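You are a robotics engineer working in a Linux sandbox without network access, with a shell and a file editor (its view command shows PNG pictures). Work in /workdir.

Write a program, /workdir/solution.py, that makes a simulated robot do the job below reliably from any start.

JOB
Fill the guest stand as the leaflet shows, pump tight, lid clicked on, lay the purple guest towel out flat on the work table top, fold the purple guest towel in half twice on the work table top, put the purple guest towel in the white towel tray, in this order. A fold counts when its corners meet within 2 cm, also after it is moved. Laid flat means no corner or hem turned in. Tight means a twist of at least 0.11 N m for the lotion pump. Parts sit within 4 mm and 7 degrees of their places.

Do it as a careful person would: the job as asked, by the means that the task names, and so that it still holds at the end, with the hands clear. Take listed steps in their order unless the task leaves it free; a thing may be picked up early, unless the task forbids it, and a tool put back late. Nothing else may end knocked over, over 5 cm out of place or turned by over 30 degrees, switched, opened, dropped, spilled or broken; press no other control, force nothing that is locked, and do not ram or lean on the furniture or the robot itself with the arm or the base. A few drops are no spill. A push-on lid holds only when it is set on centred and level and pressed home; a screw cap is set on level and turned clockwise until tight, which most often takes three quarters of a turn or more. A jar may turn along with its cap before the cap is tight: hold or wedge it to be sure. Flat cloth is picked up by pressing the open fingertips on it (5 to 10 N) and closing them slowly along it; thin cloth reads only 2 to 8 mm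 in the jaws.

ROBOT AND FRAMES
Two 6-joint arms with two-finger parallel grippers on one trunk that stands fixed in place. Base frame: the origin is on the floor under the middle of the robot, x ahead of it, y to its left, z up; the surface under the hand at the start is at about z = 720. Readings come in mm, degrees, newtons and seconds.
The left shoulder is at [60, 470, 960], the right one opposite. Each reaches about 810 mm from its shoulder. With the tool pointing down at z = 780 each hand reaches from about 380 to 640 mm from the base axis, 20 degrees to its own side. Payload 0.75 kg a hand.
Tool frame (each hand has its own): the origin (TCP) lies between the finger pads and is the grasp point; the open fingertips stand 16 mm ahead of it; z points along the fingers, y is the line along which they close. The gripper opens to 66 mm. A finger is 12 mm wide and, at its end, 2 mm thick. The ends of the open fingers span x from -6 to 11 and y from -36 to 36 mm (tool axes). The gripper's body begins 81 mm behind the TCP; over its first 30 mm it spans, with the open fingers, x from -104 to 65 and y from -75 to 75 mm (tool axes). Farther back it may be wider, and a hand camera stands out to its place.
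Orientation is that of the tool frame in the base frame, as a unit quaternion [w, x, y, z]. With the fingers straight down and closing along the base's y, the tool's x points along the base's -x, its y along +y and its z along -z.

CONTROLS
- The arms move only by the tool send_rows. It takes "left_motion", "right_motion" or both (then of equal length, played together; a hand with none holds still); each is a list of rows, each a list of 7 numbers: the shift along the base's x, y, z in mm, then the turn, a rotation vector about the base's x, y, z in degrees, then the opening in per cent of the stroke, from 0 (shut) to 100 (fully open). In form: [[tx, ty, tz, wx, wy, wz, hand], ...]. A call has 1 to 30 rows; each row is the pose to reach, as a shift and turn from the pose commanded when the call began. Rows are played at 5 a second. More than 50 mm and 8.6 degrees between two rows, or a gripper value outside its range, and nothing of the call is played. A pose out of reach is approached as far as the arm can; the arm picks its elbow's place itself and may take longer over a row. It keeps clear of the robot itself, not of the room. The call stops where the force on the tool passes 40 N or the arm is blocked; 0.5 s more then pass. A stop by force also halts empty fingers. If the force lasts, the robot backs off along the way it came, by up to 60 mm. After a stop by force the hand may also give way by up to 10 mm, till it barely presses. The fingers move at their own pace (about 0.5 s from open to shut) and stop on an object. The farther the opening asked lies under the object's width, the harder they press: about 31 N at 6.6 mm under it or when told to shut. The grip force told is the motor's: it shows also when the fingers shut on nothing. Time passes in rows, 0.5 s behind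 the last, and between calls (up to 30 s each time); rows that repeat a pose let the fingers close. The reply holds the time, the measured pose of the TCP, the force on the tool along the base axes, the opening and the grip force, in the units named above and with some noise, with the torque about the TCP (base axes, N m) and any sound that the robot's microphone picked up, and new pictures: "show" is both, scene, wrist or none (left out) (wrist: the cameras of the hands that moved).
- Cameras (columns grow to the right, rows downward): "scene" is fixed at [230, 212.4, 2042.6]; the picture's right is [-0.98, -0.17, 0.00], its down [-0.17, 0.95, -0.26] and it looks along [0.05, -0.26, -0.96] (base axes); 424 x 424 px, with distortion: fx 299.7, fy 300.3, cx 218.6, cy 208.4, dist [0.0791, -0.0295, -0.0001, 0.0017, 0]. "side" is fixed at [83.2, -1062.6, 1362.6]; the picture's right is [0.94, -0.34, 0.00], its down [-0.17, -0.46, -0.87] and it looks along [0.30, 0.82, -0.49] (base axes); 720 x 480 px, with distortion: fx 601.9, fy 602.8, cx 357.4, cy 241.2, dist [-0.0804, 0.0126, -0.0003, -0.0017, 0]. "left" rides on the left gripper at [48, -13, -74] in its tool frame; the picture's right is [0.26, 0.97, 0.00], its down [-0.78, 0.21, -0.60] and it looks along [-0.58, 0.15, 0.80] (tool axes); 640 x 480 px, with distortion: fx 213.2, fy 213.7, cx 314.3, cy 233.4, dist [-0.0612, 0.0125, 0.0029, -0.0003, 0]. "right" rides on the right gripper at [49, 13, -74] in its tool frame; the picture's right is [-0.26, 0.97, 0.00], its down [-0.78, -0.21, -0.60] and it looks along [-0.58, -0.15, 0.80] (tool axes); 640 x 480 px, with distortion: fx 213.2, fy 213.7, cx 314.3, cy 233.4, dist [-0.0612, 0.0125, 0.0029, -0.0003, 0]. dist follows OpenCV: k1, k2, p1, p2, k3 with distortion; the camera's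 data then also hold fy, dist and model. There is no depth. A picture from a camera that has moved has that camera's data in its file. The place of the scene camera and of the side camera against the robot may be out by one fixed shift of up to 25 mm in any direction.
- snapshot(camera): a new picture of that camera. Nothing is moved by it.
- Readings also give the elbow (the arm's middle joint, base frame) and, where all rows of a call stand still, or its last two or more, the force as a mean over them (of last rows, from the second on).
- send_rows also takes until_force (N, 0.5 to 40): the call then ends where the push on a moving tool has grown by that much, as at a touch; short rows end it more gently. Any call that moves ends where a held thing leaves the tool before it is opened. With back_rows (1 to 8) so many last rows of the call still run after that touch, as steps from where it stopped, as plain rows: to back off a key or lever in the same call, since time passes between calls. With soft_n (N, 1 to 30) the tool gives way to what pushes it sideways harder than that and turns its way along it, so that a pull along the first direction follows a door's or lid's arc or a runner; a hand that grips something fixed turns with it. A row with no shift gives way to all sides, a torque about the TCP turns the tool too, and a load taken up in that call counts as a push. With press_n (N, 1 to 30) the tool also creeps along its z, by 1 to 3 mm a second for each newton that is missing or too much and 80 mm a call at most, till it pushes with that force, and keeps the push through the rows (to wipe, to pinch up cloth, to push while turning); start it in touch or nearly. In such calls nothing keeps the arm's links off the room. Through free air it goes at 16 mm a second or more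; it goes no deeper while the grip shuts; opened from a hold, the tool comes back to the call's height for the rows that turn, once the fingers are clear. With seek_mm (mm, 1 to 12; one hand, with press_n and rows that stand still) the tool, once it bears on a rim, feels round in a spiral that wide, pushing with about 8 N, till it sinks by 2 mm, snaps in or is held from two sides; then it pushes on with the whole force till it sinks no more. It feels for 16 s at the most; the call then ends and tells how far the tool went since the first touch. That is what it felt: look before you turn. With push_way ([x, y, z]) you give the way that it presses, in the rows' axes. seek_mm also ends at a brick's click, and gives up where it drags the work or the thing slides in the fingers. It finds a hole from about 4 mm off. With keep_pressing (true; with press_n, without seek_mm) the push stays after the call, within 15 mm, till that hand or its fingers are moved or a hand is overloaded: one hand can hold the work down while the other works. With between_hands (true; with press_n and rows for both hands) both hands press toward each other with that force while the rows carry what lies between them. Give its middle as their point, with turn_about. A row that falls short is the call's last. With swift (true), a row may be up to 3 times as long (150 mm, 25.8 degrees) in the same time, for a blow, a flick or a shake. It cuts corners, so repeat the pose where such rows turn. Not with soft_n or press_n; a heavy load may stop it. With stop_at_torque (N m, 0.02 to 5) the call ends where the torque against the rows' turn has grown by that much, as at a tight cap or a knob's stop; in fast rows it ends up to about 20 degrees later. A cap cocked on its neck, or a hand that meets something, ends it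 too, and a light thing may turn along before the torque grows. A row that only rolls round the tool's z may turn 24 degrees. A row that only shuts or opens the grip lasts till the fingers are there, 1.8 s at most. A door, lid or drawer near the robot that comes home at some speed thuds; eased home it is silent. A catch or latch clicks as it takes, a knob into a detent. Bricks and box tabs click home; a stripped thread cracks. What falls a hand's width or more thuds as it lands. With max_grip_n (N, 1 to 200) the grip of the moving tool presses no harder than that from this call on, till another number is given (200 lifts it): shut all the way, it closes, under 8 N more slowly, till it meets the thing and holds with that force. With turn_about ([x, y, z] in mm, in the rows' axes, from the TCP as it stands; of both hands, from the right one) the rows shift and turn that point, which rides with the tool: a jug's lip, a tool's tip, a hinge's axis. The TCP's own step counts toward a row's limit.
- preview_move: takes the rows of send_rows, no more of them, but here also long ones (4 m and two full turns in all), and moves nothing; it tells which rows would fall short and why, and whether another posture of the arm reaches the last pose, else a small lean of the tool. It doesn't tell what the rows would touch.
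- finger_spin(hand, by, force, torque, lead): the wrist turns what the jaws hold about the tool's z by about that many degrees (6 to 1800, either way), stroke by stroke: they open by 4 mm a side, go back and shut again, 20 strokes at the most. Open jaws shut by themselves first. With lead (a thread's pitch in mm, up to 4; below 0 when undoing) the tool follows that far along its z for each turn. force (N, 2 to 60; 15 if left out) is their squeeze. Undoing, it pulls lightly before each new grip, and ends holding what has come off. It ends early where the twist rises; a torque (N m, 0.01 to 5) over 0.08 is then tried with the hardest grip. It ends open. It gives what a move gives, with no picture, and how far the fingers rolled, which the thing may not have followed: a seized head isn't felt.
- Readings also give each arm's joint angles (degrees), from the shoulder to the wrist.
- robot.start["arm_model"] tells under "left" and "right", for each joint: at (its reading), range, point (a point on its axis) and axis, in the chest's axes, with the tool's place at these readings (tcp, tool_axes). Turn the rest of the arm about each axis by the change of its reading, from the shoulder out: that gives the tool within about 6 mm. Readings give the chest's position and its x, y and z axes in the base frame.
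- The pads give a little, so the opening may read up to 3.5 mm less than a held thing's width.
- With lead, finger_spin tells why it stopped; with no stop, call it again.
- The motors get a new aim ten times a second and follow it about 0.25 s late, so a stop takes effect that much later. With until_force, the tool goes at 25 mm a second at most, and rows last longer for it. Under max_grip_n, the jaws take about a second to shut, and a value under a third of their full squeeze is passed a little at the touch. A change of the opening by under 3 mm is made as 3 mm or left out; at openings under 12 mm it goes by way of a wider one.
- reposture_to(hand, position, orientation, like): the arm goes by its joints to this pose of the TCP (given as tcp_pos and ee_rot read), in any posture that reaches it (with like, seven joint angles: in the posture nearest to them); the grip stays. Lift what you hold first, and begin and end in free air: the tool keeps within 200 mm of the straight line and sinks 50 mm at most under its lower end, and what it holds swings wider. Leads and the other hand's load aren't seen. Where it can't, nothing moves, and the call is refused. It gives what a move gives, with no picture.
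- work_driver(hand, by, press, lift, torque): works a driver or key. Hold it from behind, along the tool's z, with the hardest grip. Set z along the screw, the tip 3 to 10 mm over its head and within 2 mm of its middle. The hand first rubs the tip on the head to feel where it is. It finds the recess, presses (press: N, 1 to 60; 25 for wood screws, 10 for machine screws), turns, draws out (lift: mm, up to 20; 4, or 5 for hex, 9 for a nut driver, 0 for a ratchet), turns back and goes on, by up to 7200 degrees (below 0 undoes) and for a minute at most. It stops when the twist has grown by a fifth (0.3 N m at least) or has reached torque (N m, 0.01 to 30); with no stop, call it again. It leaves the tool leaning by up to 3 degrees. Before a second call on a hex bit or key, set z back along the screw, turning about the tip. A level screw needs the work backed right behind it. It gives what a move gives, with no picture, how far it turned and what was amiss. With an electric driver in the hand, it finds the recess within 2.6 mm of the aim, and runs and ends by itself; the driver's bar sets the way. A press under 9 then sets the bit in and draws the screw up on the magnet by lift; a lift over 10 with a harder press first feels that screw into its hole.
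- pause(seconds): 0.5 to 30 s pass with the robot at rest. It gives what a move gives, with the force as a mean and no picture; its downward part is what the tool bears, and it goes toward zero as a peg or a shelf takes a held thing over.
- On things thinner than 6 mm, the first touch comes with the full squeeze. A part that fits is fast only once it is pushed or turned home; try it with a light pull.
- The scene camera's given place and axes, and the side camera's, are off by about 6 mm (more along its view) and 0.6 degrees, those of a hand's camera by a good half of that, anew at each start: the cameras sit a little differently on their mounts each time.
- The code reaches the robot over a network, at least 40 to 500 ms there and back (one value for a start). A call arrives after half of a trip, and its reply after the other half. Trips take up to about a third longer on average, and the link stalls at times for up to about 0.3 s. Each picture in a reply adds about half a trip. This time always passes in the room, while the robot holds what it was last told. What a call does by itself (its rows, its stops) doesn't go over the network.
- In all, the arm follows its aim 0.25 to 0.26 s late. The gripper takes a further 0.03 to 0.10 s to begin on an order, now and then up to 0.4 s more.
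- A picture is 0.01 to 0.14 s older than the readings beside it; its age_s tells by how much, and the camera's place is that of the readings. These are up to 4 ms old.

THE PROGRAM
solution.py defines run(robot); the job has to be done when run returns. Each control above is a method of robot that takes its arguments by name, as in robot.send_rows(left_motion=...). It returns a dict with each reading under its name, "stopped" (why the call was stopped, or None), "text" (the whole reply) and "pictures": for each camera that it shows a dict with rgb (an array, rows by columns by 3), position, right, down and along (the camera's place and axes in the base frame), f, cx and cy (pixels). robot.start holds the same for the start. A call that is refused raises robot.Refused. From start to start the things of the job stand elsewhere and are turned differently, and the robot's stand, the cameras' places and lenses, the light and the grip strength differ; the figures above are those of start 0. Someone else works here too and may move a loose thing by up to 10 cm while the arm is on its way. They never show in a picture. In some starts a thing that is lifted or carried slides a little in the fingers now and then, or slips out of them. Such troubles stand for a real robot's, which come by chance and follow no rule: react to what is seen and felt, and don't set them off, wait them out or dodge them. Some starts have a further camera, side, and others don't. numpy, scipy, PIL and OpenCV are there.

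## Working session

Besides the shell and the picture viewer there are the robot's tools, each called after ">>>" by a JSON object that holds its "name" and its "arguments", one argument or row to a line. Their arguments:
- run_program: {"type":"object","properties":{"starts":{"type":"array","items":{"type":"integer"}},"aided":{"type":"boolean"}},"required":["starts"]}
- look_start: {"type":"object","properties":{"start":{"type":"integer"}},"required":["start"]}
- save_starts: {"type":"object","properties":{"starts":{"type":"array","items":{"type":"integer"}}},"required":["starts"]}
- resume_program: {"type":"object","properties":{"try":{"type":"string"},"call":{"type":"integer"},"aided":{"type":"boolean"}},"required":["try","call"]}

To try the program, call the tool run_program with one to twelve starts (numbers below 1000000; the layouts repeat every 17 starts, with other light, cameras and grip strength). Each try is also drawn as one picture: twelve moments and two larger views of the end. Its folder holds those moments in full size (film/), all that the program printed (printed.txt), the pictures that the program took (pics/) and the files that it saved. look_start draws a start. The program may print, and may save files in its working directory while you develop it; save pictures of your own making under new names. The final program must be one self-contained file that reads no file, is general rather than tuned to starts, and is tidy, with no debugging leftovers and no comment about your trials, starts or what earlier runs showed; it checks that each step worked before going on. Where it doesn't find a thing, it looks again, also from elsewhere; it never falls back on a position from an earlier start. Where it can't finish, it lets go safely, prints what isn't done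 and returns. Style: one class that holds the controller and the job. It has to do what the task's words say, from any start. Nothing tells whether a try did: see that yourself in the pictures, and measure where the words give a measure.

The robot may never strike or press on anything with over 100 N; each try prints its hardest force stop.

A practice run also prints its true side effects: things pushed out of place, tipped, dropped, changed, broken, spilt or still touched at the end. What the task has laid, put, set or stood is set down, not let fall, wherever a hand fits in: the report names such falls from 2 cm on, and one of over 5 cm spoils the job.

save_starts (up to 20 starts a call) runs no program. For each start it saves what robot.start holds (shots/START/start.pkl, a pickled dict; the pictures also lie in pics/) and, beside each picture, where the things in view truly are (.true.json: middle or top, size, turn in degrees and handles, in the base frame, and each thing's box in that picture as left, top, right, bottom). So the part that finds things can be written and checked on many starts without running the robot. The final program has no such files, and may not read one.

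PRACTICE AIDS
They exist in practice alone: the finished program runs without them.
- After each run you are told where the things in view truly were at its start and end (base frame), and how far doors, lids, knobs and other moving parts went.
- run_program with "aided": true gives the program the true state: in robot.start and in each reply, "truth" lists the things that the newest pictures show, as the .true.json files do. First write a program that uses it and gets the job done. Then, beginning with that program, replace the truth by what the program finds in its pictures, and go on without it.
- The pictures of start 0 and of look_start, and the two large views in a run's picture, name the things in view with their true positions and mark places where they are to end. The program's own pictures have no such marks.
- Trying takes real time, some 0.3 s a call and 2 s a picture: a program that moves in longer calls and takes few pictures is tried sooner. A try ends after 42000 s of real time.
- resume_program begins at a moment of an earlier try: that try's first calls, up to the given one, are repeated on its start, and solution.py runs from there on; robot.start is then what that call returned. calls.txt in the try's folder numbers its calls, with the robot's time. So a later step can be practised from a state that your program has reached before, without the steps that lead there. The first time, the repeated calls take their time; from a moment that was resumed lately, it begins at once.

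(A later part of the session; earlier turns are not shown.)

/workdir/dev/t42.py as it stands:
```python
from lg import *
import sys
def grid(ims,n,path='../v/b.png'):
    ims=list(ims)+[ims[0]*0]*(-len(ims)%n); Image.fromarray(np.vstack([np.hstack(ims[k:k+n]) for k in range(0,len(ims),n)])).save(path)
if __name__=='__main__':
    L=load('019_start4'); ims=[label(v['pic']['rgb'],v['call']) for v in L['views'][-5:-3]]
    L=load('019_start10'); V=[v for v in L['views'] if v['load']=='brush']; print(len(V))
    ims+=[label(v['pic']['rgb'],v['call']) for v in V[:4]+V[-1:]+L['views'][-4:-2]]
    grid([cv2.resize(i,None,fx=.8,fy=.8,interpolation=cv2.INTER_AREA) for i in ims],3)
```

```bash
cd /workdir/dev && sed -n 370,700p job_stand.py; cat hooks.py
```

```text
            return self.note(name, (foot + place) / 2)
        foot, share = self.check(name, self.look_down('right', place - [40, 0, 0], 240), self.place_of(name))
        say('check again', foot - self.place_of(name), round(share, 2))
        if (share < 0.3 or np.linalg.norm(foot - self.place_of(name)) > 5) and name not in ('soap', 'lid'):
            raise Trouble(f'the {name} is not in its place')
        self.note(name, self.place_of(name))

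    def spare_spot(self, name, grasp=None):
        """A free spot of the tray for a thing, out of the way of the hand at grasp; the far right is filled first."""
        (radius, top), others = BULK[name], self.cylinders([name])
        spots = np.array([(x, y, TRAY_FLOOR) for x in range(-20, 73 - int(radius), 3) for y in range(-72, 73, 3)])

        def room_at(p):
            gaps = [np.hypot(p[0] - x, p[1] - y) - r - radius for x, y, r, _, _ in others]
            if grasp is not None and min(gaps) > 0:
                gaps.append(self.room('right', grasp, 22, surface_of([(p[0], p[1], radius, p[2], p[2] + top)])))
            return min(*gaps, 9)

        places = apply(self.board('blue tray'), spots)
        return places[np.argmax([room_at(p) for p in places] + spots @ [0.04, -0.004, 0])]

    def set_aside(self, spot):
        """Set the load down on spot as it was when it was taken; if it has tipped since, that levels it."""
        self.in_hand = self.as_taken
        heading = self.carry(spot, 16)
        self.settle('right', self.holding(spot + [0, 0, 8], heading), 2, 2)
        self.lower(self.pressing('right', spot, 3), heading)
        self.let_go()

    def put_back(self):
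        """Return a load that cannot stand by itself to where it was taken from."""
        self.travel('right', lifted(self.taken_at, 50), speed=100)
        self.settle('right', lifted(self.taken_at, 50))
        self.move('right', self.taken_at, speed=40, until_force=12)
        self.load = None
        self.grip({'right': self.gap('right') + 14})
        self.move('right', lifted(self.pose('right'), 50), speed=70)

    def park(self, name, grasp=None):
        """Set a thing aside on the tray, out of the way of the hand at grasp."""
        spot = self.spare_spot(name, grasp)
        self.pick(name, spot)
        self.set_aside(spot)

    def lay_soap(self):
        self.pick('soap', self.place_of('soap'))
        heading = self.carry(self.place_of('soap'), 22, ['dish'])
        self.insert(lambda: self.place_of('soap'), 8, heading, 1.2)
        self.let_go()
        self.confirm('soap')

    def close_pot(self):
        """Set the lid on the pot and press it until it clicks."""
        self.pick('lid', self.place_of('lid'))

        def rim(rise=0.0):
            return self.where('pot') + [0, 0, BULK['pot'][1] + rise]

        heading, self.heard = self.carry(rim(), 14, ['pot']), ''
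        for force in (14, 18, 22, 26):
            self.align(lambda: rim(7), heading, 1.2)
            self.hook(rim(), heading, 1)
            say('  lowered', self.load_foot()[2] - rim(-8)[2], self.load_foot() - rim(), self.heard)
            if 'snap' not in self.heard:
                self.call('send_rows', right_motion=[[0.0] * 6 + [self.opening['right'] * 100 / STROKE]] * 5, press_n=force, seek_mm=6)
                say('  lid', force, self.load_foot() - rim(), self.heard)
            if 'snap' not in self.heard and self.load_foot()[2] < rim(-4)[2]:
                self.bear_down(heading, force + 6)
                say('  lid', force + 6, self.load_foot() - rim(), self.heard)
            if 'snap' in self.heard:
                self.let_go()
                return self.confirm('lid')
            self.move('right', lifted(self.pose('right'), 30), speed=40, show=True)
        raise Trouble('the lid would not click on')

    def heading(self, hand='right'):
        return heading_of(self.pose(hand))

    def bearing(self, hand, point):
        """The direction of a point from the hand's shoulder."""
        out = point[:2] - self.arm[hand]['points'][0][:2]
        return np.degrees(np.arctan2(out[1], out[0]))

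    def pressing(self, hand, point, force):
        """Where to aim so that the arm presses straight down on point with about that force; it is softer at long reach."""
        stiffness = 0.8 * (490 / np.clip(self.reach(hand, point), 390, 620)) ** 2.2
        return point - force / stiffness * (turn([0, 0, self.bearing(hand, point)]) @ [0.47, 0, 1])

    def set_pump(self):
        """Take the pump from its holder, hang it into the flask and start its thread."""
        view = self.locate('pump', self.where('pump'), 110, 210)
        self.note('holder', self.where('pump') - [0, 0, PUMP_FOOT])
        nozzle = wrap(BEARINGS[nozzle_votes(view, self.where('pump')).argmax()], 180)
        self.pick('pump', self.place_of('pump'), [nozzle + side for side in (30, 15, 0, -20)])
        self.move('right', lifted(self.pose('right'), 56), speed=40)

        def neck(rise=0.0):
            return self.where('flask') + [0, 0, PUMP_LOOSE + rise]

        heading = self.carry(neck(), 50, ['flask'], [self.bearing('right', neck()) + 155])
        self.insert(lambda: neck(12), 64 - PUMP_LOOSE, heading, 0.7, 'flask', 0)
        for _ in range(3):
            self.align(lambda: neck(9), heading, 0.9, 'flask')
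            if self.lower(neck(-2), heading) < 4.8:
                break
        self.bear_down(heading, 6)
        self.twist(heading, 310)
        self.in_hand = inverse(self.pose('right')) @ frame(neck(-2.0))
        self.let_go()

    def see_pump(self):
        """Measure the pump on the flask; gives the votes for where its nozzle points."""
        view = self.look('right')
        foot, share = self.check('flask', view)
        if share > 0.3 and np.linalg.norm(foot - self.place_of('flask')) < 2.5:
            self.note('flask', np.r_[foot[:2], self.place_of('flask')[2]])
        say('  flask seen', round(share, 2))
        guess = np.r_[self.where('flask')[:2], self.where('pump')[2]]
        pose, _, share = fit_round(THINGS['pump'], view, frame(guess), [0.5, 0.5, 2, 0.3, 0.3, 0.1])
        say('  pump seen', round(share, 2), pose[:3, 3] - self.place_of('flask'), rel(self.robot, 'pump'), rel(self.robot, 'flask'))
        height = np.clip(pose[2, 3] - self.where('flask')[2], PLACES['pump'][1], PUMP_LOOSE)
        self.note('pump', self.where('flask') + [0, 0, height] if share > 0.5 else guess)
        return nozzle_votes(view, self.where('pump'))

    def take_head(self, highest):
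        """Grip the pump's head, clear of the nozzle, with the fingertips on its collar; gives the hand's heading and the nozzle's."""
        def grasp(rise):
            return tool_at(self.where('pump') + [0, 0, COLLAR + rise], tool_axes(heading), PAD)

        votes = self.see_pump()
        for _ in range(6):
            nozzle = BEARINGS[votes.argmax()]
            heading = highest - max(0.0, (highest - nozzle + 24) % 180 - 48)
            self.move('right', self.way_round('right', self.pose('right'), grasp(28)), 44, speed=80, show=True)
            votes = votes + self.see_pump()
            if abs(wrap(BEARINGS[votes.argmax()] - heading, 180)) > 33:
                continue
            self.move('right', grasp(1.5), 36, speed=40)
            if self.pose('right')[2, 3] < grasp(7)[2, 3]:
                self.settle('right', grasp(1.5), 1.2, 2)
                self.grip({'right': 0}, 5)
                say('  head', self.gap('right'), apply(self.pose('right'), PAD) - self.place_of('flask'), BEARINGS[votes.argmax()])
                if abs(self.gap('right') - 15.5) < 3:
                    self.load, self.in_hand = 'pump', inverse(self.pose('right')) @ frame(self.where('pump'))
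                    self.in_hand[1, 3] = 0
                    return heading, BEARINGS[votes.argmax()]
                self.note('pump', self.where('pump') + [0, 0, 2.5 * np.sign(self.gap('right') - 15.5)])
                self.grip({'right': 36})
            self.move('right', lifted(self.pose('right'), 28), speed=60, show=True)
            votes = self.see_pump()
        raise Trouble('the pump could not be gripped')

    def bear_down(self, heading, force):
        """Press the load down with about that force, without pushing it aside."""
        foot = np.r_[self.where(PLACES[self.load][0])[:2], self.load_foot()[2]]
        pads, aim = apply(self.holding(foot, heading), PAD), self.pressing('right', foot, force)
        self.move('right', self.pose('right'))
        for _ in range(3):
            if self.move('right', self.holding(aim, heading), speed=25, pressed=True):
                break
            miss = (apply(self.pose('right'), PAD) - pads) * [1, 1, 0]
            say('    press', miss, self.reply['right_force'], self.load_foot()[2] - foot[2], extra(self.reply))
            if np.linalg.norm(miss) < 1.5 and -3 < self.push('right') - force < 6:
                break
            aim = self.pressing('right', aim - miss, np.clip(force - self.push('right'), -3, 8))

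    def twist(self, heading, by):
        """Turn the pump clockwise as it is pressed; gives the new heading and how surely the pump resists, from 0 to 1."""
        aim = (self.goal['right'] @ self.in_hand)[:3, 3]
        stopped = self.move('right', [self.holding(aim - [0, 0, a / 120], heading - a) for a in np.linspace(0, by, int(2 + by / 10))],
                            pressed=True, stop_at_torque=TWIST)
        heading += wrap(self.heading() - heading + by / 2) - by / 2
        felt = -self.reading('right')[:3, 2] @ self.reply['right_wrist_torque']
        say('  turn', round(heading), self.load_foot() - self.place_of('flask'), self.reply['right_force'], round(felt, 2), bool(stopped))
        return heading, 1.0 if 'torque' in (stopped or '') else np.interp(felt, [0.13, 0.15, 0.25], [0, 0.34, 1])

    def screw_pump(self):
        """Screw the pump down until it sits low and resists; pressing holds the flask still.

        Once it resists the turns are kept short, since a head that slips in the fingers rolls out of them."""
        middle = self.bearing('right', self.where('flask'))
        for stroke_count, force in enumerate((11, 19, 20, 22, 24, 25)):
            heading, resisted = self.take_head(middle + 158)[0], 0.0
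            self.bear_down(heading, force)
            while heading > middle - (158 if resisted else 135) and resisted < 1:
                if not self.holds() or np.linalg.norm((self.load_foot() - self.where('flask'))[:2]) > 7:
                    break
                heading, resists = self.twist(heading, 15 if resisted else min(50, heading - middle + 145))
                resisted = (resisted + resists) * (resists > 0)
                if resisted < 1 and self.holds() and self.push('right') < force - 5:
                    self.bear_down(heading, force)
            self.let_go()
            self.see_pump()
            if resisted >= 1 and (stroke_count > 2 or self.where('pump')[2] < self.place_of('pump')[2] + 2.5):
                return self.confirm('flask')
        raise Trouble('the pump would not get tight')

    def face_nozzle(self):
        """Turn the flask in its well, clockwise by the pump, until the nozzle points to the front as in the leaflet."""
        def turn_from(nozzle):
            return (nozzle - heading_of(self.board('stand')) - 180 + 25) % 360 - 25

        middle = self.bearing('right', self.where('flask'))
        for within in (5, 6, 8, 12, 20):
            by = turn_from(BEARINGS[self.see_pump().argmax()])
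            say('  nozzle off', by)
            if abs(by) < within:
                return
            heading, nozzle = self.take_head(middle + min(158, by / 2 + 90))
            foot, by = self.load_foot(), min(turn_from(nozzle) + 2, heading - middle + 160)
            self.move('right', [self.holding(foot, heading - a) for a in np.linspace(0, by, int(2 + abs(by) / 10))], touch=True)
            self.let_go()
        print('The nozzle may not point to the front.')

    # ------------------------------------------------------------ the toothbrush

    def find_brush(self):
        """The pose of the lying brush, and its covariance."""
        for view in self.views_of('right', self.board('blue tray')[:3, 3], 220):
            fits = [fit_round(THINGS['brush'], view, guess, [4, 4, 5, 1.5, 1.5, 4], self.cylinders())
                    for guess in brush_guesses(view, TABLE + 18)]
            pose, cov, share = max(fits, key=lambda fit: fit[2])
            say('  brush', share, pose[:3, 3], pose[:3, 2] * 57.3)
            if share > 0.75:
                return pose, cov
        raise Trouble('the toothbrush was not found')

    def brush_grasp(self, lying, skip=()):
        """A slanting grip on the handle, rolled about it as far as the hand needs for room."""
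        left = unit(np.cross([0, 0, 1], lying[:3, 2]))
        axes = np.c_[lying[:3, 2], left, np.cross(lying[:3, 2], left)]
        point = apply(lying, [0, 0, THINGS['brush'].grip[1]])
        depth = 7.0 if point[2] > self.ground(point) + 10 else 10.0
        return self.roomiest([(abs(roll) / 5, tool_at(point, axes @ turn([roll, 0, 0]) @ tool_axes(0, -20), [3, 0, depth]))
                              for roll in range(-35, 36, 5)], 22, skip)

    def pick_brush(self):
        self.stands.pop('brush', None)
        for _ in range(5):
            lying, cov = self.find_brush()
            grasp = self.brush_grasp(lying, ['pot'])
            if self.room('right', grasp, 22, surface_of(self.cylinders(set(self.stands) - {'pot'}))) < 4:
                self.park('pot', grasp)
                continue
            in_hand = inverse(grasp) @ lying
            self.travel('right', lifted(grasp @ frame([0, 0, -22]), 30), 30, show=True)
            for back in (22, 0):
                seen, cov, share = fit_round(THINGS['brush'], self.look('right'), lying, cov + np.diag([1, 1, 0.6, 0.3, 0.3, 0.5]) ** 2, self.cylinders())
                say('  brush', share, seen[:3, 3], seen[:3, 2] * 57.3)
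                if share < 0.45:
                    break
                swing = np.degrees(np.cross(lying[:3, 2], seen[:3, 2]))
                lying = frame(seen[:3, 3], turn(swing) @ lying[:3, :3])
                grasp = lying @ inverse(in_hand)
                if back:
                    self.move('right', grasp @ frame([0, 0, -back]), 22, speed=60, show=True)
            else:
                self.settle('right', grasp @ frame([0, 0, -22]), 1.5)
                self.move('right', grasp, speed=30)
                self.settle('right', grasp, 1.2, 2)
                self.grip({'right': 0}, 5)
                say('  closed', self.gap('right'), (inverse(self.pose('right')) @ lying)[:3, 3], in_hand[:3, 3])
                if abs(self.gap('right') - 10.5) < 3:
                    in_hand[[0, 2], 3] = (inverse(self.pose('right')) @ lying)[[0, 2], 3]
                    self.load, self.in_hand, self.taken_at = 'brush', in_hand, self.pose('right')
                    return self.move('right', lifted(self.pose('right'), 30), speed=50, show=True)
                self.grip({'right': 22})
            self.move('right', [self.pose('right') @ frame([0, 0, -22]), lifted(self.pose('right') @ frame([0, 0, -22]), 30)])
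        raise Trouble('the toothbrush could not be picked up')

    def stand_brush(self):
        """Turn the brush upright and lower it into its socket."""
        self.pick_brush()
        self.see_load(self.look('right'))

        def seat():
            return self.where('socket') + [0, 0, SOCKET[2] - SOCKET_DEPTH]

        self.travel('right', tool_at(seat() + [-15, -25, 130], tool_axes(60, 10)), speed=100, show=True)
        self.see_load(self.look('right'))
        self.travel('right', self.holding(seat() + [-25, -45, SOCKET_DEPTH + 25], 60), speed=100, show=True)
        self.see_load(self.look('right'))
        heading = self.carry(seat(), SOCKET_DEPTH + 12, ['socket'], (45, 60, 75))
        self.insert(seat, SOCKET_DEPTH, heading, force=0, probe=2.5)
        self.empty.discard('socket')
        self.move('right', self.pose('right'))
        self.load = None
        self.note('brush', seat())
        self.grip({'right': 26}, 4)
        back = self.pose('right') @ frame([0, 0, -45])
        self.move('right', [back, lifted(back, 120), tool_at(seat() + [-20, -35, 200], tool_axes(heading), PAD)], speed=100)

    def over_brush(self, heading, rise, shift=(0.0, 0.0), ahead=0.0):
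        """The pose with the fingertips by rise over the top of the standing brush."""
        return tool_at(self.where('brush') + np.r_[shift, BULK['brush'][1] + rise], tool_axes(heading), TIP + [ahead, 0, 0])

    def see_bristles(self):
        """How far the top of the standing brush is off the socket's axis, and which way the bristles point."""
        for heading in (0, 50, -50):
            self.travel('right', self.over_brush(heading, 30), 30, show=True)
            lean, bearing, fit = fit_brush_head(self.look('right'), self.where('brush') - [0, 0, 1.5])
            say('  bristles', lean, bearing, fit, rel(self.robot, 'brush'))
            if fit > 0.6:
                return lean + 1.5 * turn([0, 0, heading])[:2, 0], bearing
        raise Trouble('the toothbrush does not stand in its socket')

    def face_bristles(self):
        """Take the standing brush by its flat head, set it upright and turn the bristles as in the leaflet."""
        for turns in range(4):
            lean, bearing = self.see_bristles()
            wanted = heading_of(self.board('stand')) - 90
            if turns and abs(wrap(bearing - wanted)) < 20 and (np.linalg.norm(lean) < 4.5 or turns == 3):
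                return
            start, end, ahead = (wrap(bearing + 180), wanted + 180, 1.8) if abs(bearing) > 40 else (bearing, wanted, -2.5)
            self.move('right', self.way_round('right', self.pose('right'), self.over_brush(start, 10, lean, ahead)), speed=60)
            self.settle('right', self.over_brush(start, 10, lean, ahead), 1.2)
            if not self.move('right', self.over_brush(start, -11, lean, ahead), speed=40, until_force=12):
                self.grip({'right': 0}, 6)
                say('  gap', self.gap('right'))
                shares = np.linspace(0, 1, int(2 + abs(end - start) / 10))
                path = [self.over_brush(start + s * (end - start), -10.5, (1 - s) * lean + s * np.array([0, 1.5]), ahead) for s in shares]
                self.move('right', path, speed=40)
                self.settle('right', path[-1], 1.0)
                self.grip({'right': 26}, 5)
            self.move('right', lifted(self.pose('right'), 30), speed=60)
        raise Trouble('the toothbrush could not be turned')


# ================================================================ development only
import pickle, time, traceback
np.set_printoptions(suppress=True, linewidth=200, precision=1)
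class Logged:
    def __init__(s, robot):
        s.robot, s.start, s.Refused, s.log, s.job, s.truth = robot, robot.start, robot.Refused, [], None, {}
        s.note(robot.start)
    def note(s, r):
        for t in r.get('truth') or []: s.truth[t['name']] = t
    def __getattr__(s, name):
        f = getattr(s.robot, name)
        def g(**k):
            r = f(**k); s.note(r)
            light = dict(r); light['pictures'] = {c: {a: b for a, b in p.items() if a != 'rgb'} for c, p in (r.get('pictures') or {}).items()}
            s.log.append({'name': name, 'args': k, 'reply': light}); return r
        return g
def say(*a): print(*a, file=open('log.txt', 'a'))
def dev(robot, body):
    L = Logged(robot); views = []; L.marks, L.first, L.side = {}, 0, 'side' in robot.start['pictures']
    if SAVED:
        import base64; d, L.first, L.side, L.truth = pickle.loads(base64.b64decode(SAVED)); J = Job.__new__(Job); J.__dict__.update(d, robot=L)
    else: J = Job(L)
    look = J.look
    def spy(hand, *a, **k):
        v = look(hand, *a, **k); w = SimpleNamespace(cam=v.cam, pic={a: b for a, b in v.pic.items() if a != 'rgb'}, more=dict(boards={b: J.board(b) for b in BOARDS}, load=J.load, in_hand=J.in_hand, stands=dict(J.stands))); views.append((len(L.log), hand, w, J.pose(hand), J.gap(hand), dict(L.truth))); return v
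    J.look = spy
    try: body(J, L)
    except Exception as e: print('CRASH', repr(e)); say(traceback.format_exc())
    pickle.dump(L.marks, open('marks.pkl', 'wb'))
    V = [dict(call=n, hand=h, cam=v.cam, pose=p, gap=g, truth=t, tag=getattr(v, 'tag', None), **v.more,
              pic={a: b for a, b in v.pic.items() if a != 'rgb'}) for n, h, v, p, g, t in views]
    pickle.dump(dict(start=robot.start, log=L.log, views=V, state=J.state, cov=J.cov, mount=J.mount, table=J.table, opening=J.opening,
                     known=J.known), open('log.pkl', 'wb'))
NAMES = {'mug': 'tooth mug', 'flask': 'lotion flask', 'pot': 'cotton wool pot', 'dish': 'round soap dish', 'soap': 'round rose soap', 'pump': 'lotion pump', 'lid': 'wooden pot lid', 'brush': 'guest toothbrush', 'towel': 'purple guest towel', 'stand': 'guest stand'}
def rel(L, n):
    if NAMES[n] not in L.truth: return ''
    t, s = L.truth[NAMES[n]], L.truth['guest stand']; p = apply(inverse(board_pose([*s['centre'][:2], s['yaw'] + 90])), [*t['centre'][:2], t['foot_top_z'][0]])
    return 'TRUE %s %s tilt %s yaw %s' % (n, p.round(), t['tilt'], t['yaw'])
def extra(r): return [x[:150] for x in r['text'].split('\n') if not x.startswith(('left_', 'left joints', 'chest', 'right_', 'right joints', 'time', 'pictures', 'truth'))]
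def tw(L):
    if 'purple guest towel' not in L.truth: return np.zeros((4, 3)), 0, 0
    t = L.truth['purple guest towel']; return np.array(t['own_corners']), t['lies_open'], t['top_z']
def peek(J, L, tag, cam='side'):
    L.snapshot(camera=cam if L.side else 'scene'); c, o, z = tw(L); d = lambda a, b: np.linalg.norm((c[a] - c[b])[:2]).round(); say(tag, *(['SPREAD', max(d(a, b) for a in range(4) for b in range(4))] if tag.isupper() else []), len(L.log), '(%d)' % mark(J, L), c.round().astype(int).tolist(), o, z, 'gap', J.gap('left'), J.gap('right'))
def mark(J, L):
    d = {k: v for k, v in J.__dict__.items() if k not in ('robot', 'look')}; d['fresh'] = {}; d['reply'] = {k: v for k, v in J.reply.items() if k != 'pictures'}
    n = L.first + len(L.log); L.marks[n] = pickle.dumps((d, n, L.side, L.truth)); return n
def calib(J):
    v = J.look('right'); J.find_board(v, 'blue tray'); J.find_board(v, 'stand')
    J.look_down('right', J.board('blue tray')[:3, 3]); J.look_down('right', J.board('stand')[:3, 3], 220, 40)
    J.locate_board('left', 'white tray', [420, 280]); J.look_down('left', J.board('white tray')[:2, 3] + [-30, -130], 230, -50)
def show_corners(o, cs): say('outline', round(area_of(o) / LONG / SHORT, 2), [(c.point.round().astype(int).tolist(), round(c.angle), round(c.flaw)) for c in cs])
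```

```bash
cd /workdir; ls runs | tail -14; ls runs/053*/pics | wc -l; nproc
```

```text
052_start32
052_start33
053_start17
053_start19
053_start20
053_start21
053_start23
053_start25
053_start27
053_start28
053_start30
053_start31
053_start32
053_start33
6239
2
```

```bash
cd /workdir/dev && cat t77.py; for s in 21 27 32; do echo == $s; grep -n -E "^(down|top|FOLDED|TRAY|NOTE aside|  strip|seen)" ../runs/053_start$s/log.txt | tail -12 | cut -c1-200; done
```

```text
# wrist pictures: run:calls ... (crop around the fingers)
from t42 import *
import os
ims=[]; sc=float(os.environ.get('S',.7)); cams=os.environ.get('CAM','left,right').split(','); a,b,c,d=eval(os.environ.get('CR','20,400,90,550'))
for x in sys.argv[1:]:
    run,cs=x.split(':'); L=load(run)
    for k in map(int,cs.split(',')):
        for cam,p in L['log'][k-1]['reply']['pictures'].items():
            if cam in cams: ims.append(label(cv2.resize(p['rgb'][a:b,c:d],None,fx=sc,fy=sc,interpolation=cv2.INTER_AREA),f'{run[9:]}:{k} {cam}'))
    del L
print(len(ims)); grid(ims,int(os.environ.get('W',4)))
== 21
262:  strip [380.1 137.8] 0.92
265:NOTE aside [ 0. -0.] 6.5
268:down 479 (479) [[293, -133, 736], [285, -100, 775], [298, -58, 746], [289, -125, 732]] 0.27 778.0 gap 6.5 63.6
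270:FOLDED SPREAD 15.0 485 (485) [[292, -134, 730], [278, -129, 729], [281, -124, 743], [287, -127, 727]] 0.27 750.0 gap 66.0 63.6
275:seen 496 (496) [[291, -117, 731], [277, -113, 730], [275, -89, 743], [286, -110, 728]] 0.28 757.0 gap 66.0 63.6
280:seen 508 (508) [[292, -112, 731], [279, -107, 731], [268, -64, 740], [287, -105, 728]] 0.29 760.0 gap 66.0 63.6
285:seen 520 (520) [[291, -105, 731], [279, -100, 731], [270, -55, 740], [287, -98, 728]] 0.29 759.0 gap 66.0 63.6
290:TRAY SPREAD 54.0 532 (532) [[334, 153, 737], [334, 153, 743], [298, 193, 741], [328, 152, 733]] 0.29 759.0 gap 46.2 63.6
292:seen 535 (535) [[334, 153, 737], [334, 153, 743], [298, 193, 741], [328, 152, 733]] 0.29 759.0 gap 66.0 63.6
298:seen 545 (545) [[334, 153, 737], [334, 153, 743], [298, 193, 741], [328, 152, 733]] 0.29 759.0 gap 66.0 63.6
304:seen 555 (555) [[334, 153, 737], [334, 153, 743], [298, 193, 741], [328, 152, 733]] 0.29 759.0 gap 63.9 63.6
310:seen 565 (565) [[334, 153, 737], [334, 153, 743], [298, 193, 741], [328, 152, 733]] 0.29 759.0 gap 63.9 63.6
== 27
220:seen 343 (343) [[248, 51, 723], [576, 78, 723], [610, -197, 724], [253, -220, 723]] 0.99 743.0 gap 64.0 65.8
232:seen 372 (372) [[282, -260, 726], [281, 84, 723], [556, 96, 724], [551, -262, 723]] 0.98 729.0 gap 65.9 64.0
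239:top [[306.0, 90.0], [302.0, -264.0]] 388 (388) [[308, -267, 725], [312, 90, 723], [462, 81, 814], [458, -256, 789]] 0.66 814.0 gap 3.7 3.5
241:top [[309.0, 91.0], [300.0, -266.0]] 390 (390) [[302, -266, 726], [313, 89, 723], [387, 67, 790], [381, -268, 775]] 0.55 790.0 gap 3.7 3.5
242:down 392 (392) [[294, -266, 726], [310, 89, 723], [344, 67, 752], [336, -268, 730]] 0.52 752.0 gap 3.7 3.5
244:seen 398 (398) [[295, -266, 724], [308, 86, 723], [313, 71, 733], [308, -263, 739]] 0.53 739.0 gap 65.8 65.9
245:  strip [366.5 143.8] 0.93
248:NOTE aside [0. 0.] 6.4
251:down 407 (407) [[287, -121, 724], [302, -35, 744], [286, -73, 762], [299, -120, 738]] 0.27 784.0 gap 6.4 65.9
253:FOLDED SPREAD 32.0 413 (413) [[291, -125, 724], [284, -97, 751], [287, -102, 736], [302, -123, 734]] 0.27 760.0 gap 65.9 65.9
257:TRAY SPREAD 41.0 425 (425) [[422, 154, 729], [407, 187, 753], [417, 177, 739], [434, 156, 740]] 0.27 762.0 gap 45.8 65.9
259:seen 428 (428) [[422, 154, 729], [407, 187, 753], [417, 177, 739], [434, 156, 740]] 0.27 762.0 gap 63.7 65.9
== 32
236:seen 352 (352) [[246, 95, 726], [237, -233, 723], [513, -249, 723], [450, 86, 730]] 0.84 743.0 gap 65.7 66.0
246:seen 380 (380) [[519, 118, 723], [551, -239, 723], [274, -254, 724], [245, 90, 725]] 1.0 730.0 gap 66.0 64.0
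252:top [[273.0, 96.0], [304.0, -257.0]] 395 (395) [[434, 102, 798], [468, -235, 803], [306, -255, 723], [279, 100, 725]] 0.68 819.0 gap 4.0 4.0
254:top [[277.0, 96.0], [305.0, -257.0]] 397 (397) [[356, 93, 781], [385, -253, 782], [305, -255, 723], [279, 100, 725]] 0.54 797.0 gap 4.0 4.0
255:down 399 (399) [[310, 90, 734], [337, -258, 737], [302, -253, 724], [276, 98, 725]] 0.51 756.0 gap 4.0 4.0
257:seen 405 (405) [[278, 84, 746], [303, -258, 736], [302, -253, 723], [276, 99, 723]] 0.51 746.0 gap 65.7 64.4
258:  strip [365.1 141.5] 0.94
261:NOTE aside [0. 0.] 6.6
264:down 415 (415) [[287, -113, 758], [300, -135, 735], [300, -131, 724], [300, -58, 748]] 0.26 781.0 gap 6.6 64.4
266:FOLDED SPREAD 18.0 421 (421) [[288, -128, 734], [299, -137, 730], [300, -133, 723], [290, -121, 748]] 0.27 754.0 gap 63.7 64.4
270:TRAY SPREAD 26.0 433 (433) [[341, 171, 740], [351, 155, 736], [351, 156, 728], [338, 177, 753]] 0.27 758.0 gap 46.2 64.4
272:seen 436 (436) [[341, 171, 740], [351, 155, 736], [351, 156, 728], [338, 177, 753]] 0.27 758.0 gap 66.0 64.4
```

```bash
cd /workdir/dev && S=1 W=3 CAM=left CR=40,400,90,550 python t77.py 053_start27:400,406,410,411 053_start32:407,418,419
```

```text
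5
```

View /workdir/v/b.png

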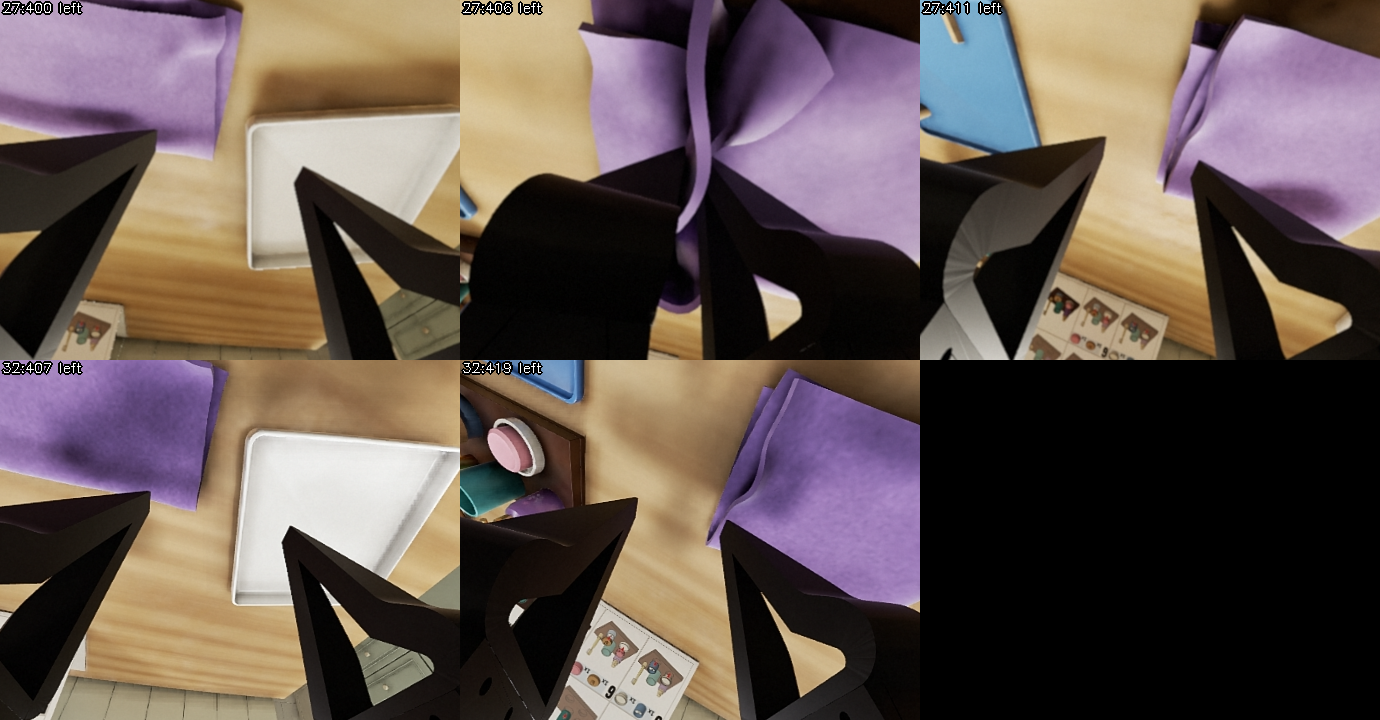

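```bash
cd /workdir/dev && cat shapes.py; cat dry2.py; cat mock.py | head -60
```

```text
# ---------------------------------------------------------------- colours

def tint_of(rgb, table):
    """Per pixel: redness, blueness and lightness as logarithms, each against the table's colour."""
    logs = np.log((cv2.GaussianBlur(rgb.astype(np.float32), (0, 0), 0.8) + 8) / (np.float32(table) + 8))
    return np.dstack([logs[..., 0] - logs[..., 1], logs[..., 2] - logs[..., 1], logs.mean(2)])


def table_colour(pic, cam, hidden):
    """The colour of the bare table in a picture, or None if little of it shows."""
    x, y = np.meshgrid(np.arange(260, 780, 8.0), np.arange(-560, 420, 8.0))
    pixels = project(pic, cam, np.stack([x, y, TABLE + 0 * x], -1)).reshape(-1, 2)
    colours = sample(pic['rgb'], pixels)[sample(1 - hidden, pixels, cv2.BORDER_CONSTANT) > 0].astype(float)
    red, green, blue = colours.T
    colours = colours[(red > 1.05 * green) & (green > 1.12 * blue) & (green > 70) & (red < 1.5 * green)]
    return np.median(colours, axis=0) if len(colours) > 40 else None


# ---------------------------------------------------------------- the stand and the trays

STAND_TOP, WELL_DEPTH, TRAY_FLOOR = 24.0, 14.0, 5.0
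WELLS = {'dish': (-33.7, 42.0, 22.3), 'flask': (30.5, 70.1, 21.6), 'mug': (28.5, -3.0, 26.0), 'pot': (-32.0, -52.0, 23.6)}
PLACES = {'mug': ('mug', 0), 'flask': ('flask', 0), 'pump': ('flask', 33), 'pot': ('pot', 0), 'dish': ('dish', 0),
          'lid': ('pot', 32), 'soap': ('dish', 19)}       # the well, and how far over its floor the thing's foot belongs
SOCKET, SOCKET_DEPTH = np.array([36.1, -74.0, 50.0]), 38.0
BOARDS = {'stand': (66.0, 105.0, STAND_TOP), 'blue tray': (87.5, 112.5, 11.0), 'white tray': (117.5, 112.5, 30.0)}


def board_pose(place):
    return frame([place[0], place[1], TABLE], turn([0, 0, place[2]]))


def board_outline(name, eye, empty=()):
    """Chords of a board's edges that show from eye, in its own frame, and their contrasts."""
    a, b, z = BOARDS[name]
    corners = np.array([(a, -b, z), (a, b, z), (-a, b, z), (-a, -b, z)])
    parts = []
    for start, end in zip(corners, np.roll(corners, -1, 0)):
        way = unit(end - start)
        facing = (eye - start) @ np.cross(way, [0, 0, 1])
        if name == 'stand':
            if facing < 0 or facing > 25:
                parts.append((stroke(start, end, 32), (1 if facing < 0 else -1, 0, 0)))
        elif name == 'blue tray':
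            parts.append((stroke(start + 14 * way, end - 14 * way, 32), (0, 0.3, 1)))
        elif facing < 0:
            parts.append((stroke(start + 14 * way, end - 14 * way, 32), (-0.3, 0, 1)))
        else:
            parts.append((stroke(start + 14 * way, end - 14 * way, 32) - [0, 0, z - 1], (-0.3, 0, 1)))
    if name == 'stand':
        parts += [(ring((x, y, z), r, 32), (1, 0, 0)) for well, (x, y, r) in WELLS.items() if well in empty]
        parts += [(ring(SOCKET, 6.7, 16), (1, 0, 0))] * ('socket' in empty)
    return np.concatenate([c for c, _ in parts]), np.concatenate([np.tile(k, (len(c), 1)) for c, k in parts]).astype(float)


def board_likeness(name, tint):
    red, blue, light = np.moveaxis(tint, -1, 0)
    if name == 'stand':
        return (light < -0.4) & (red > -0.12) & (blue < 0.55)
    if name == 'blue tray':
        return (red < -0.35) & (blue > 0.5)
    return (light > -0.15) & (blue > 0.22) & (red < -0.06) & (red > -0.4) & (blue < 0.75)


def board_guesses(name, view, count=3):
    """The likeliest places of a board in a view, from its colour."""
    a, b, z = BOARDS[name]
    cell = 5.0
    x, y = np.meshgrid(np.arange(100, 850, cell), np.arange(-700, 600, cell), indexing='ij')
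    pixels = project(view.pic, view.cam, np.stack([x, y, TABLE + z + 0 * x], -1))
    votes = np.where(board_likeness(name, view.tint), 1, -0.6).astype(np.float32) * (1 - view.hidden)
    votes = sample(votes, pixels, cv2.BORDER_CONSTANT)
    u, v = np.meshgrid(*[np.arange(-40, 41) * cell] * 2, indexing='ij')
    found = []
    for yaw in range(-45, 45, 6) if name == 'white tray' else range(-24, 25, 6):
        c, s = np.cos(np.radians(yaw)), np.sin(np.radians(yaw))
        out = np.maximum(np.abs(c * u + s * v) - a, np.abs(c * v - s * u) - b)
        kernel = np.where(out < 0, 1.0, np.where(out < 25, -1.0, 0)).astype(np.float32)
        score = cv2.filter2D(votes, -1, kernel, borderType=cv2.BORDER_CONSTANT)
        best = np.unravel_index(score.argmax(), score.shape)
        found.append((score[best], x[best], y[best], yaw))
    return [np.array(f[1:], float) for f in sorted(found, reverse=True)[:count]]
from dry import *
lib.peek=lambda *a:None; lib.show_corners=lambda *a:None; lib.say=lambda *a:print(*a) if 'NOTE' in str(a[0]) else None
def rect(x0,y0,a,b):
    c=np.array([(x0,y0),(x0+a,y0),(x0+a,y0+b),(x0,y0+b)]); o=np.concatenate([np.linspace(p,q,int(np.linalg.norm(q-p)/2),endpoint=False) for p,q in zip(c,np.roll(c,-1,0))]); return o,np.zeros(len(o),bool)
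for st in map(int,sys.argv[1:]):
    J=dry(st,stop='mug'); m=J.robot; T=shot(st)[1]; t=T['white towel tray']; J.state[J.part['white tray']]=[*t['centre'][:2],wrap(t['yaw']+90,90)]; J.known.add('white tray'); m.skip=[]; m.width=3
    p=J.towel_place(); O=[rect(p[0],p[1]-LONG/2,SHORT,LONG)]; lib.towel_outline=lambda *a:O[0]
    t0=time.process_time()
    far=J.flatten(); cs=corners_of(*O[0]); pair=J.best_pair([(0,e) for e in combinations(cs,2)]); print(st,p,J.take_pair(pair),J.spread())
    J.fold_lengthwise(far); O[0]=rect(p[0],p[1]-LONG/2,144,LONG); s=J.see_strip(); m.width=7
    J.see_end=lambda e,w,*a:(e,w); J.see_edge=lambda p,o,l:(p,o)
    f=J.fold_across(*s); J.draw_into_tray(*f)
    O[0]=rect(p[0]+40,p[1]-90,200,190); cs=corners_of(*O[0]); pair=J.best_pair([(0,e) for e in combinations(cs,2)]); print({h:c.point for h,c in pair.items()},J.take_pair(pair)); J.put_down()
    J.take_corner('left',pair['left'],pair['right'].point); J.put_down(); J.draw_out(cs); print('ok',m.t,time.process_time()-t0)
"""kinematic stand-in for smoke tests: python3 mock.py [start]"""
import sys,os,pickle,json,glob,numpy as np
sys.path.insert(0,'/workdir'); import solution as S
from scipy.spatial.transform import Rotation
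class Mock:
    class Refused(Exception): pass
    def __init__(s,k):
        s.start=pickle.load(open(f'/workdir/shots/{k}/start.pkl','rb')); s.r=dict(s.start); T={}
        for f in glob.glob(f'/workdir/shots/{k}/**/*.true.json',recursive=True):
            j=json.load(open(f))
            for t in (j if isinstance(j,list) else j['things']): T[t['name']]=t
        s.start['truth']=list(T.values()); s.arm={h:S.arm_of(s.start,h) for h in S.HANDS}; s.q={h:s.arm[h]['at'] for h in S.HANDS}; s.n=0
    def reply(s):
        s.n+=1; r=dict(s.r); r['stopped']=None; r['text']=''; r['pictures']=s.start['pictures']; r['truth']=s.start['truth']
        for h in S.HANDS:
            T=S.arm_pose(s.arm[h],s.q[h])[0]; x,y,z,w=Rotation.from_matrix(T[:3,:3]).as_quat(); r[h+'_tcp_pos']=list(T[:3,3]); r[h+'_ee_rot']=[w,x,y,z]; r[h+'_joint angles']=list(np.insert(s.q[h],2,0)); r[h+'_mean force']=[0,0,0]
        return r
    def send_rows(s,**k):
        for h in S.HANDS:
            m=k.get(h+'_motion')
            if m is None: continue
            assert 1<=len(m)<=30 and all(0<=a[6]<=100 for a in m); json.dumps(m); T0=S.arm_pose(s.arm[h],s.q[h])[0]; last=T0
            for a in m:
                T=S.nudged(T0,np.array(a[:6])); d=S.offset(T,last); assert np.linalg.norm(d[:3])<=50 and np.linalg.norm(d[3:])<=(24 if 'stop_at_torque' in k else 8.6),d; last=T
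                s.q[h],room=S.arm_joints(s.arm[h],T,s.q[h])
            if room<0: print('mock: out of reach',h,T[:3,3].round(),round(room,1))
            s.r[h+'_opening']=m[-1][6]*.66
        return s.reply()
    def snapshot(s,camera): return {'pictures':{camera:s.start['pictures'][camera]}}
    def __getattr__(s,n): return lambda **k:s.reply()
os.makedirs('/tmp/mock',exist_ok=True); os.chdir('/tmp/mock'); open('log.txt','w')
m=Mock(int(sys.argv[1]) if len(sys.argv)>1 else 0); S.run(m); print('calls',m.n); t=open('log.txt').read(); print(t[t.index('Traceback'):] if 'Traceback' in t else '')
```

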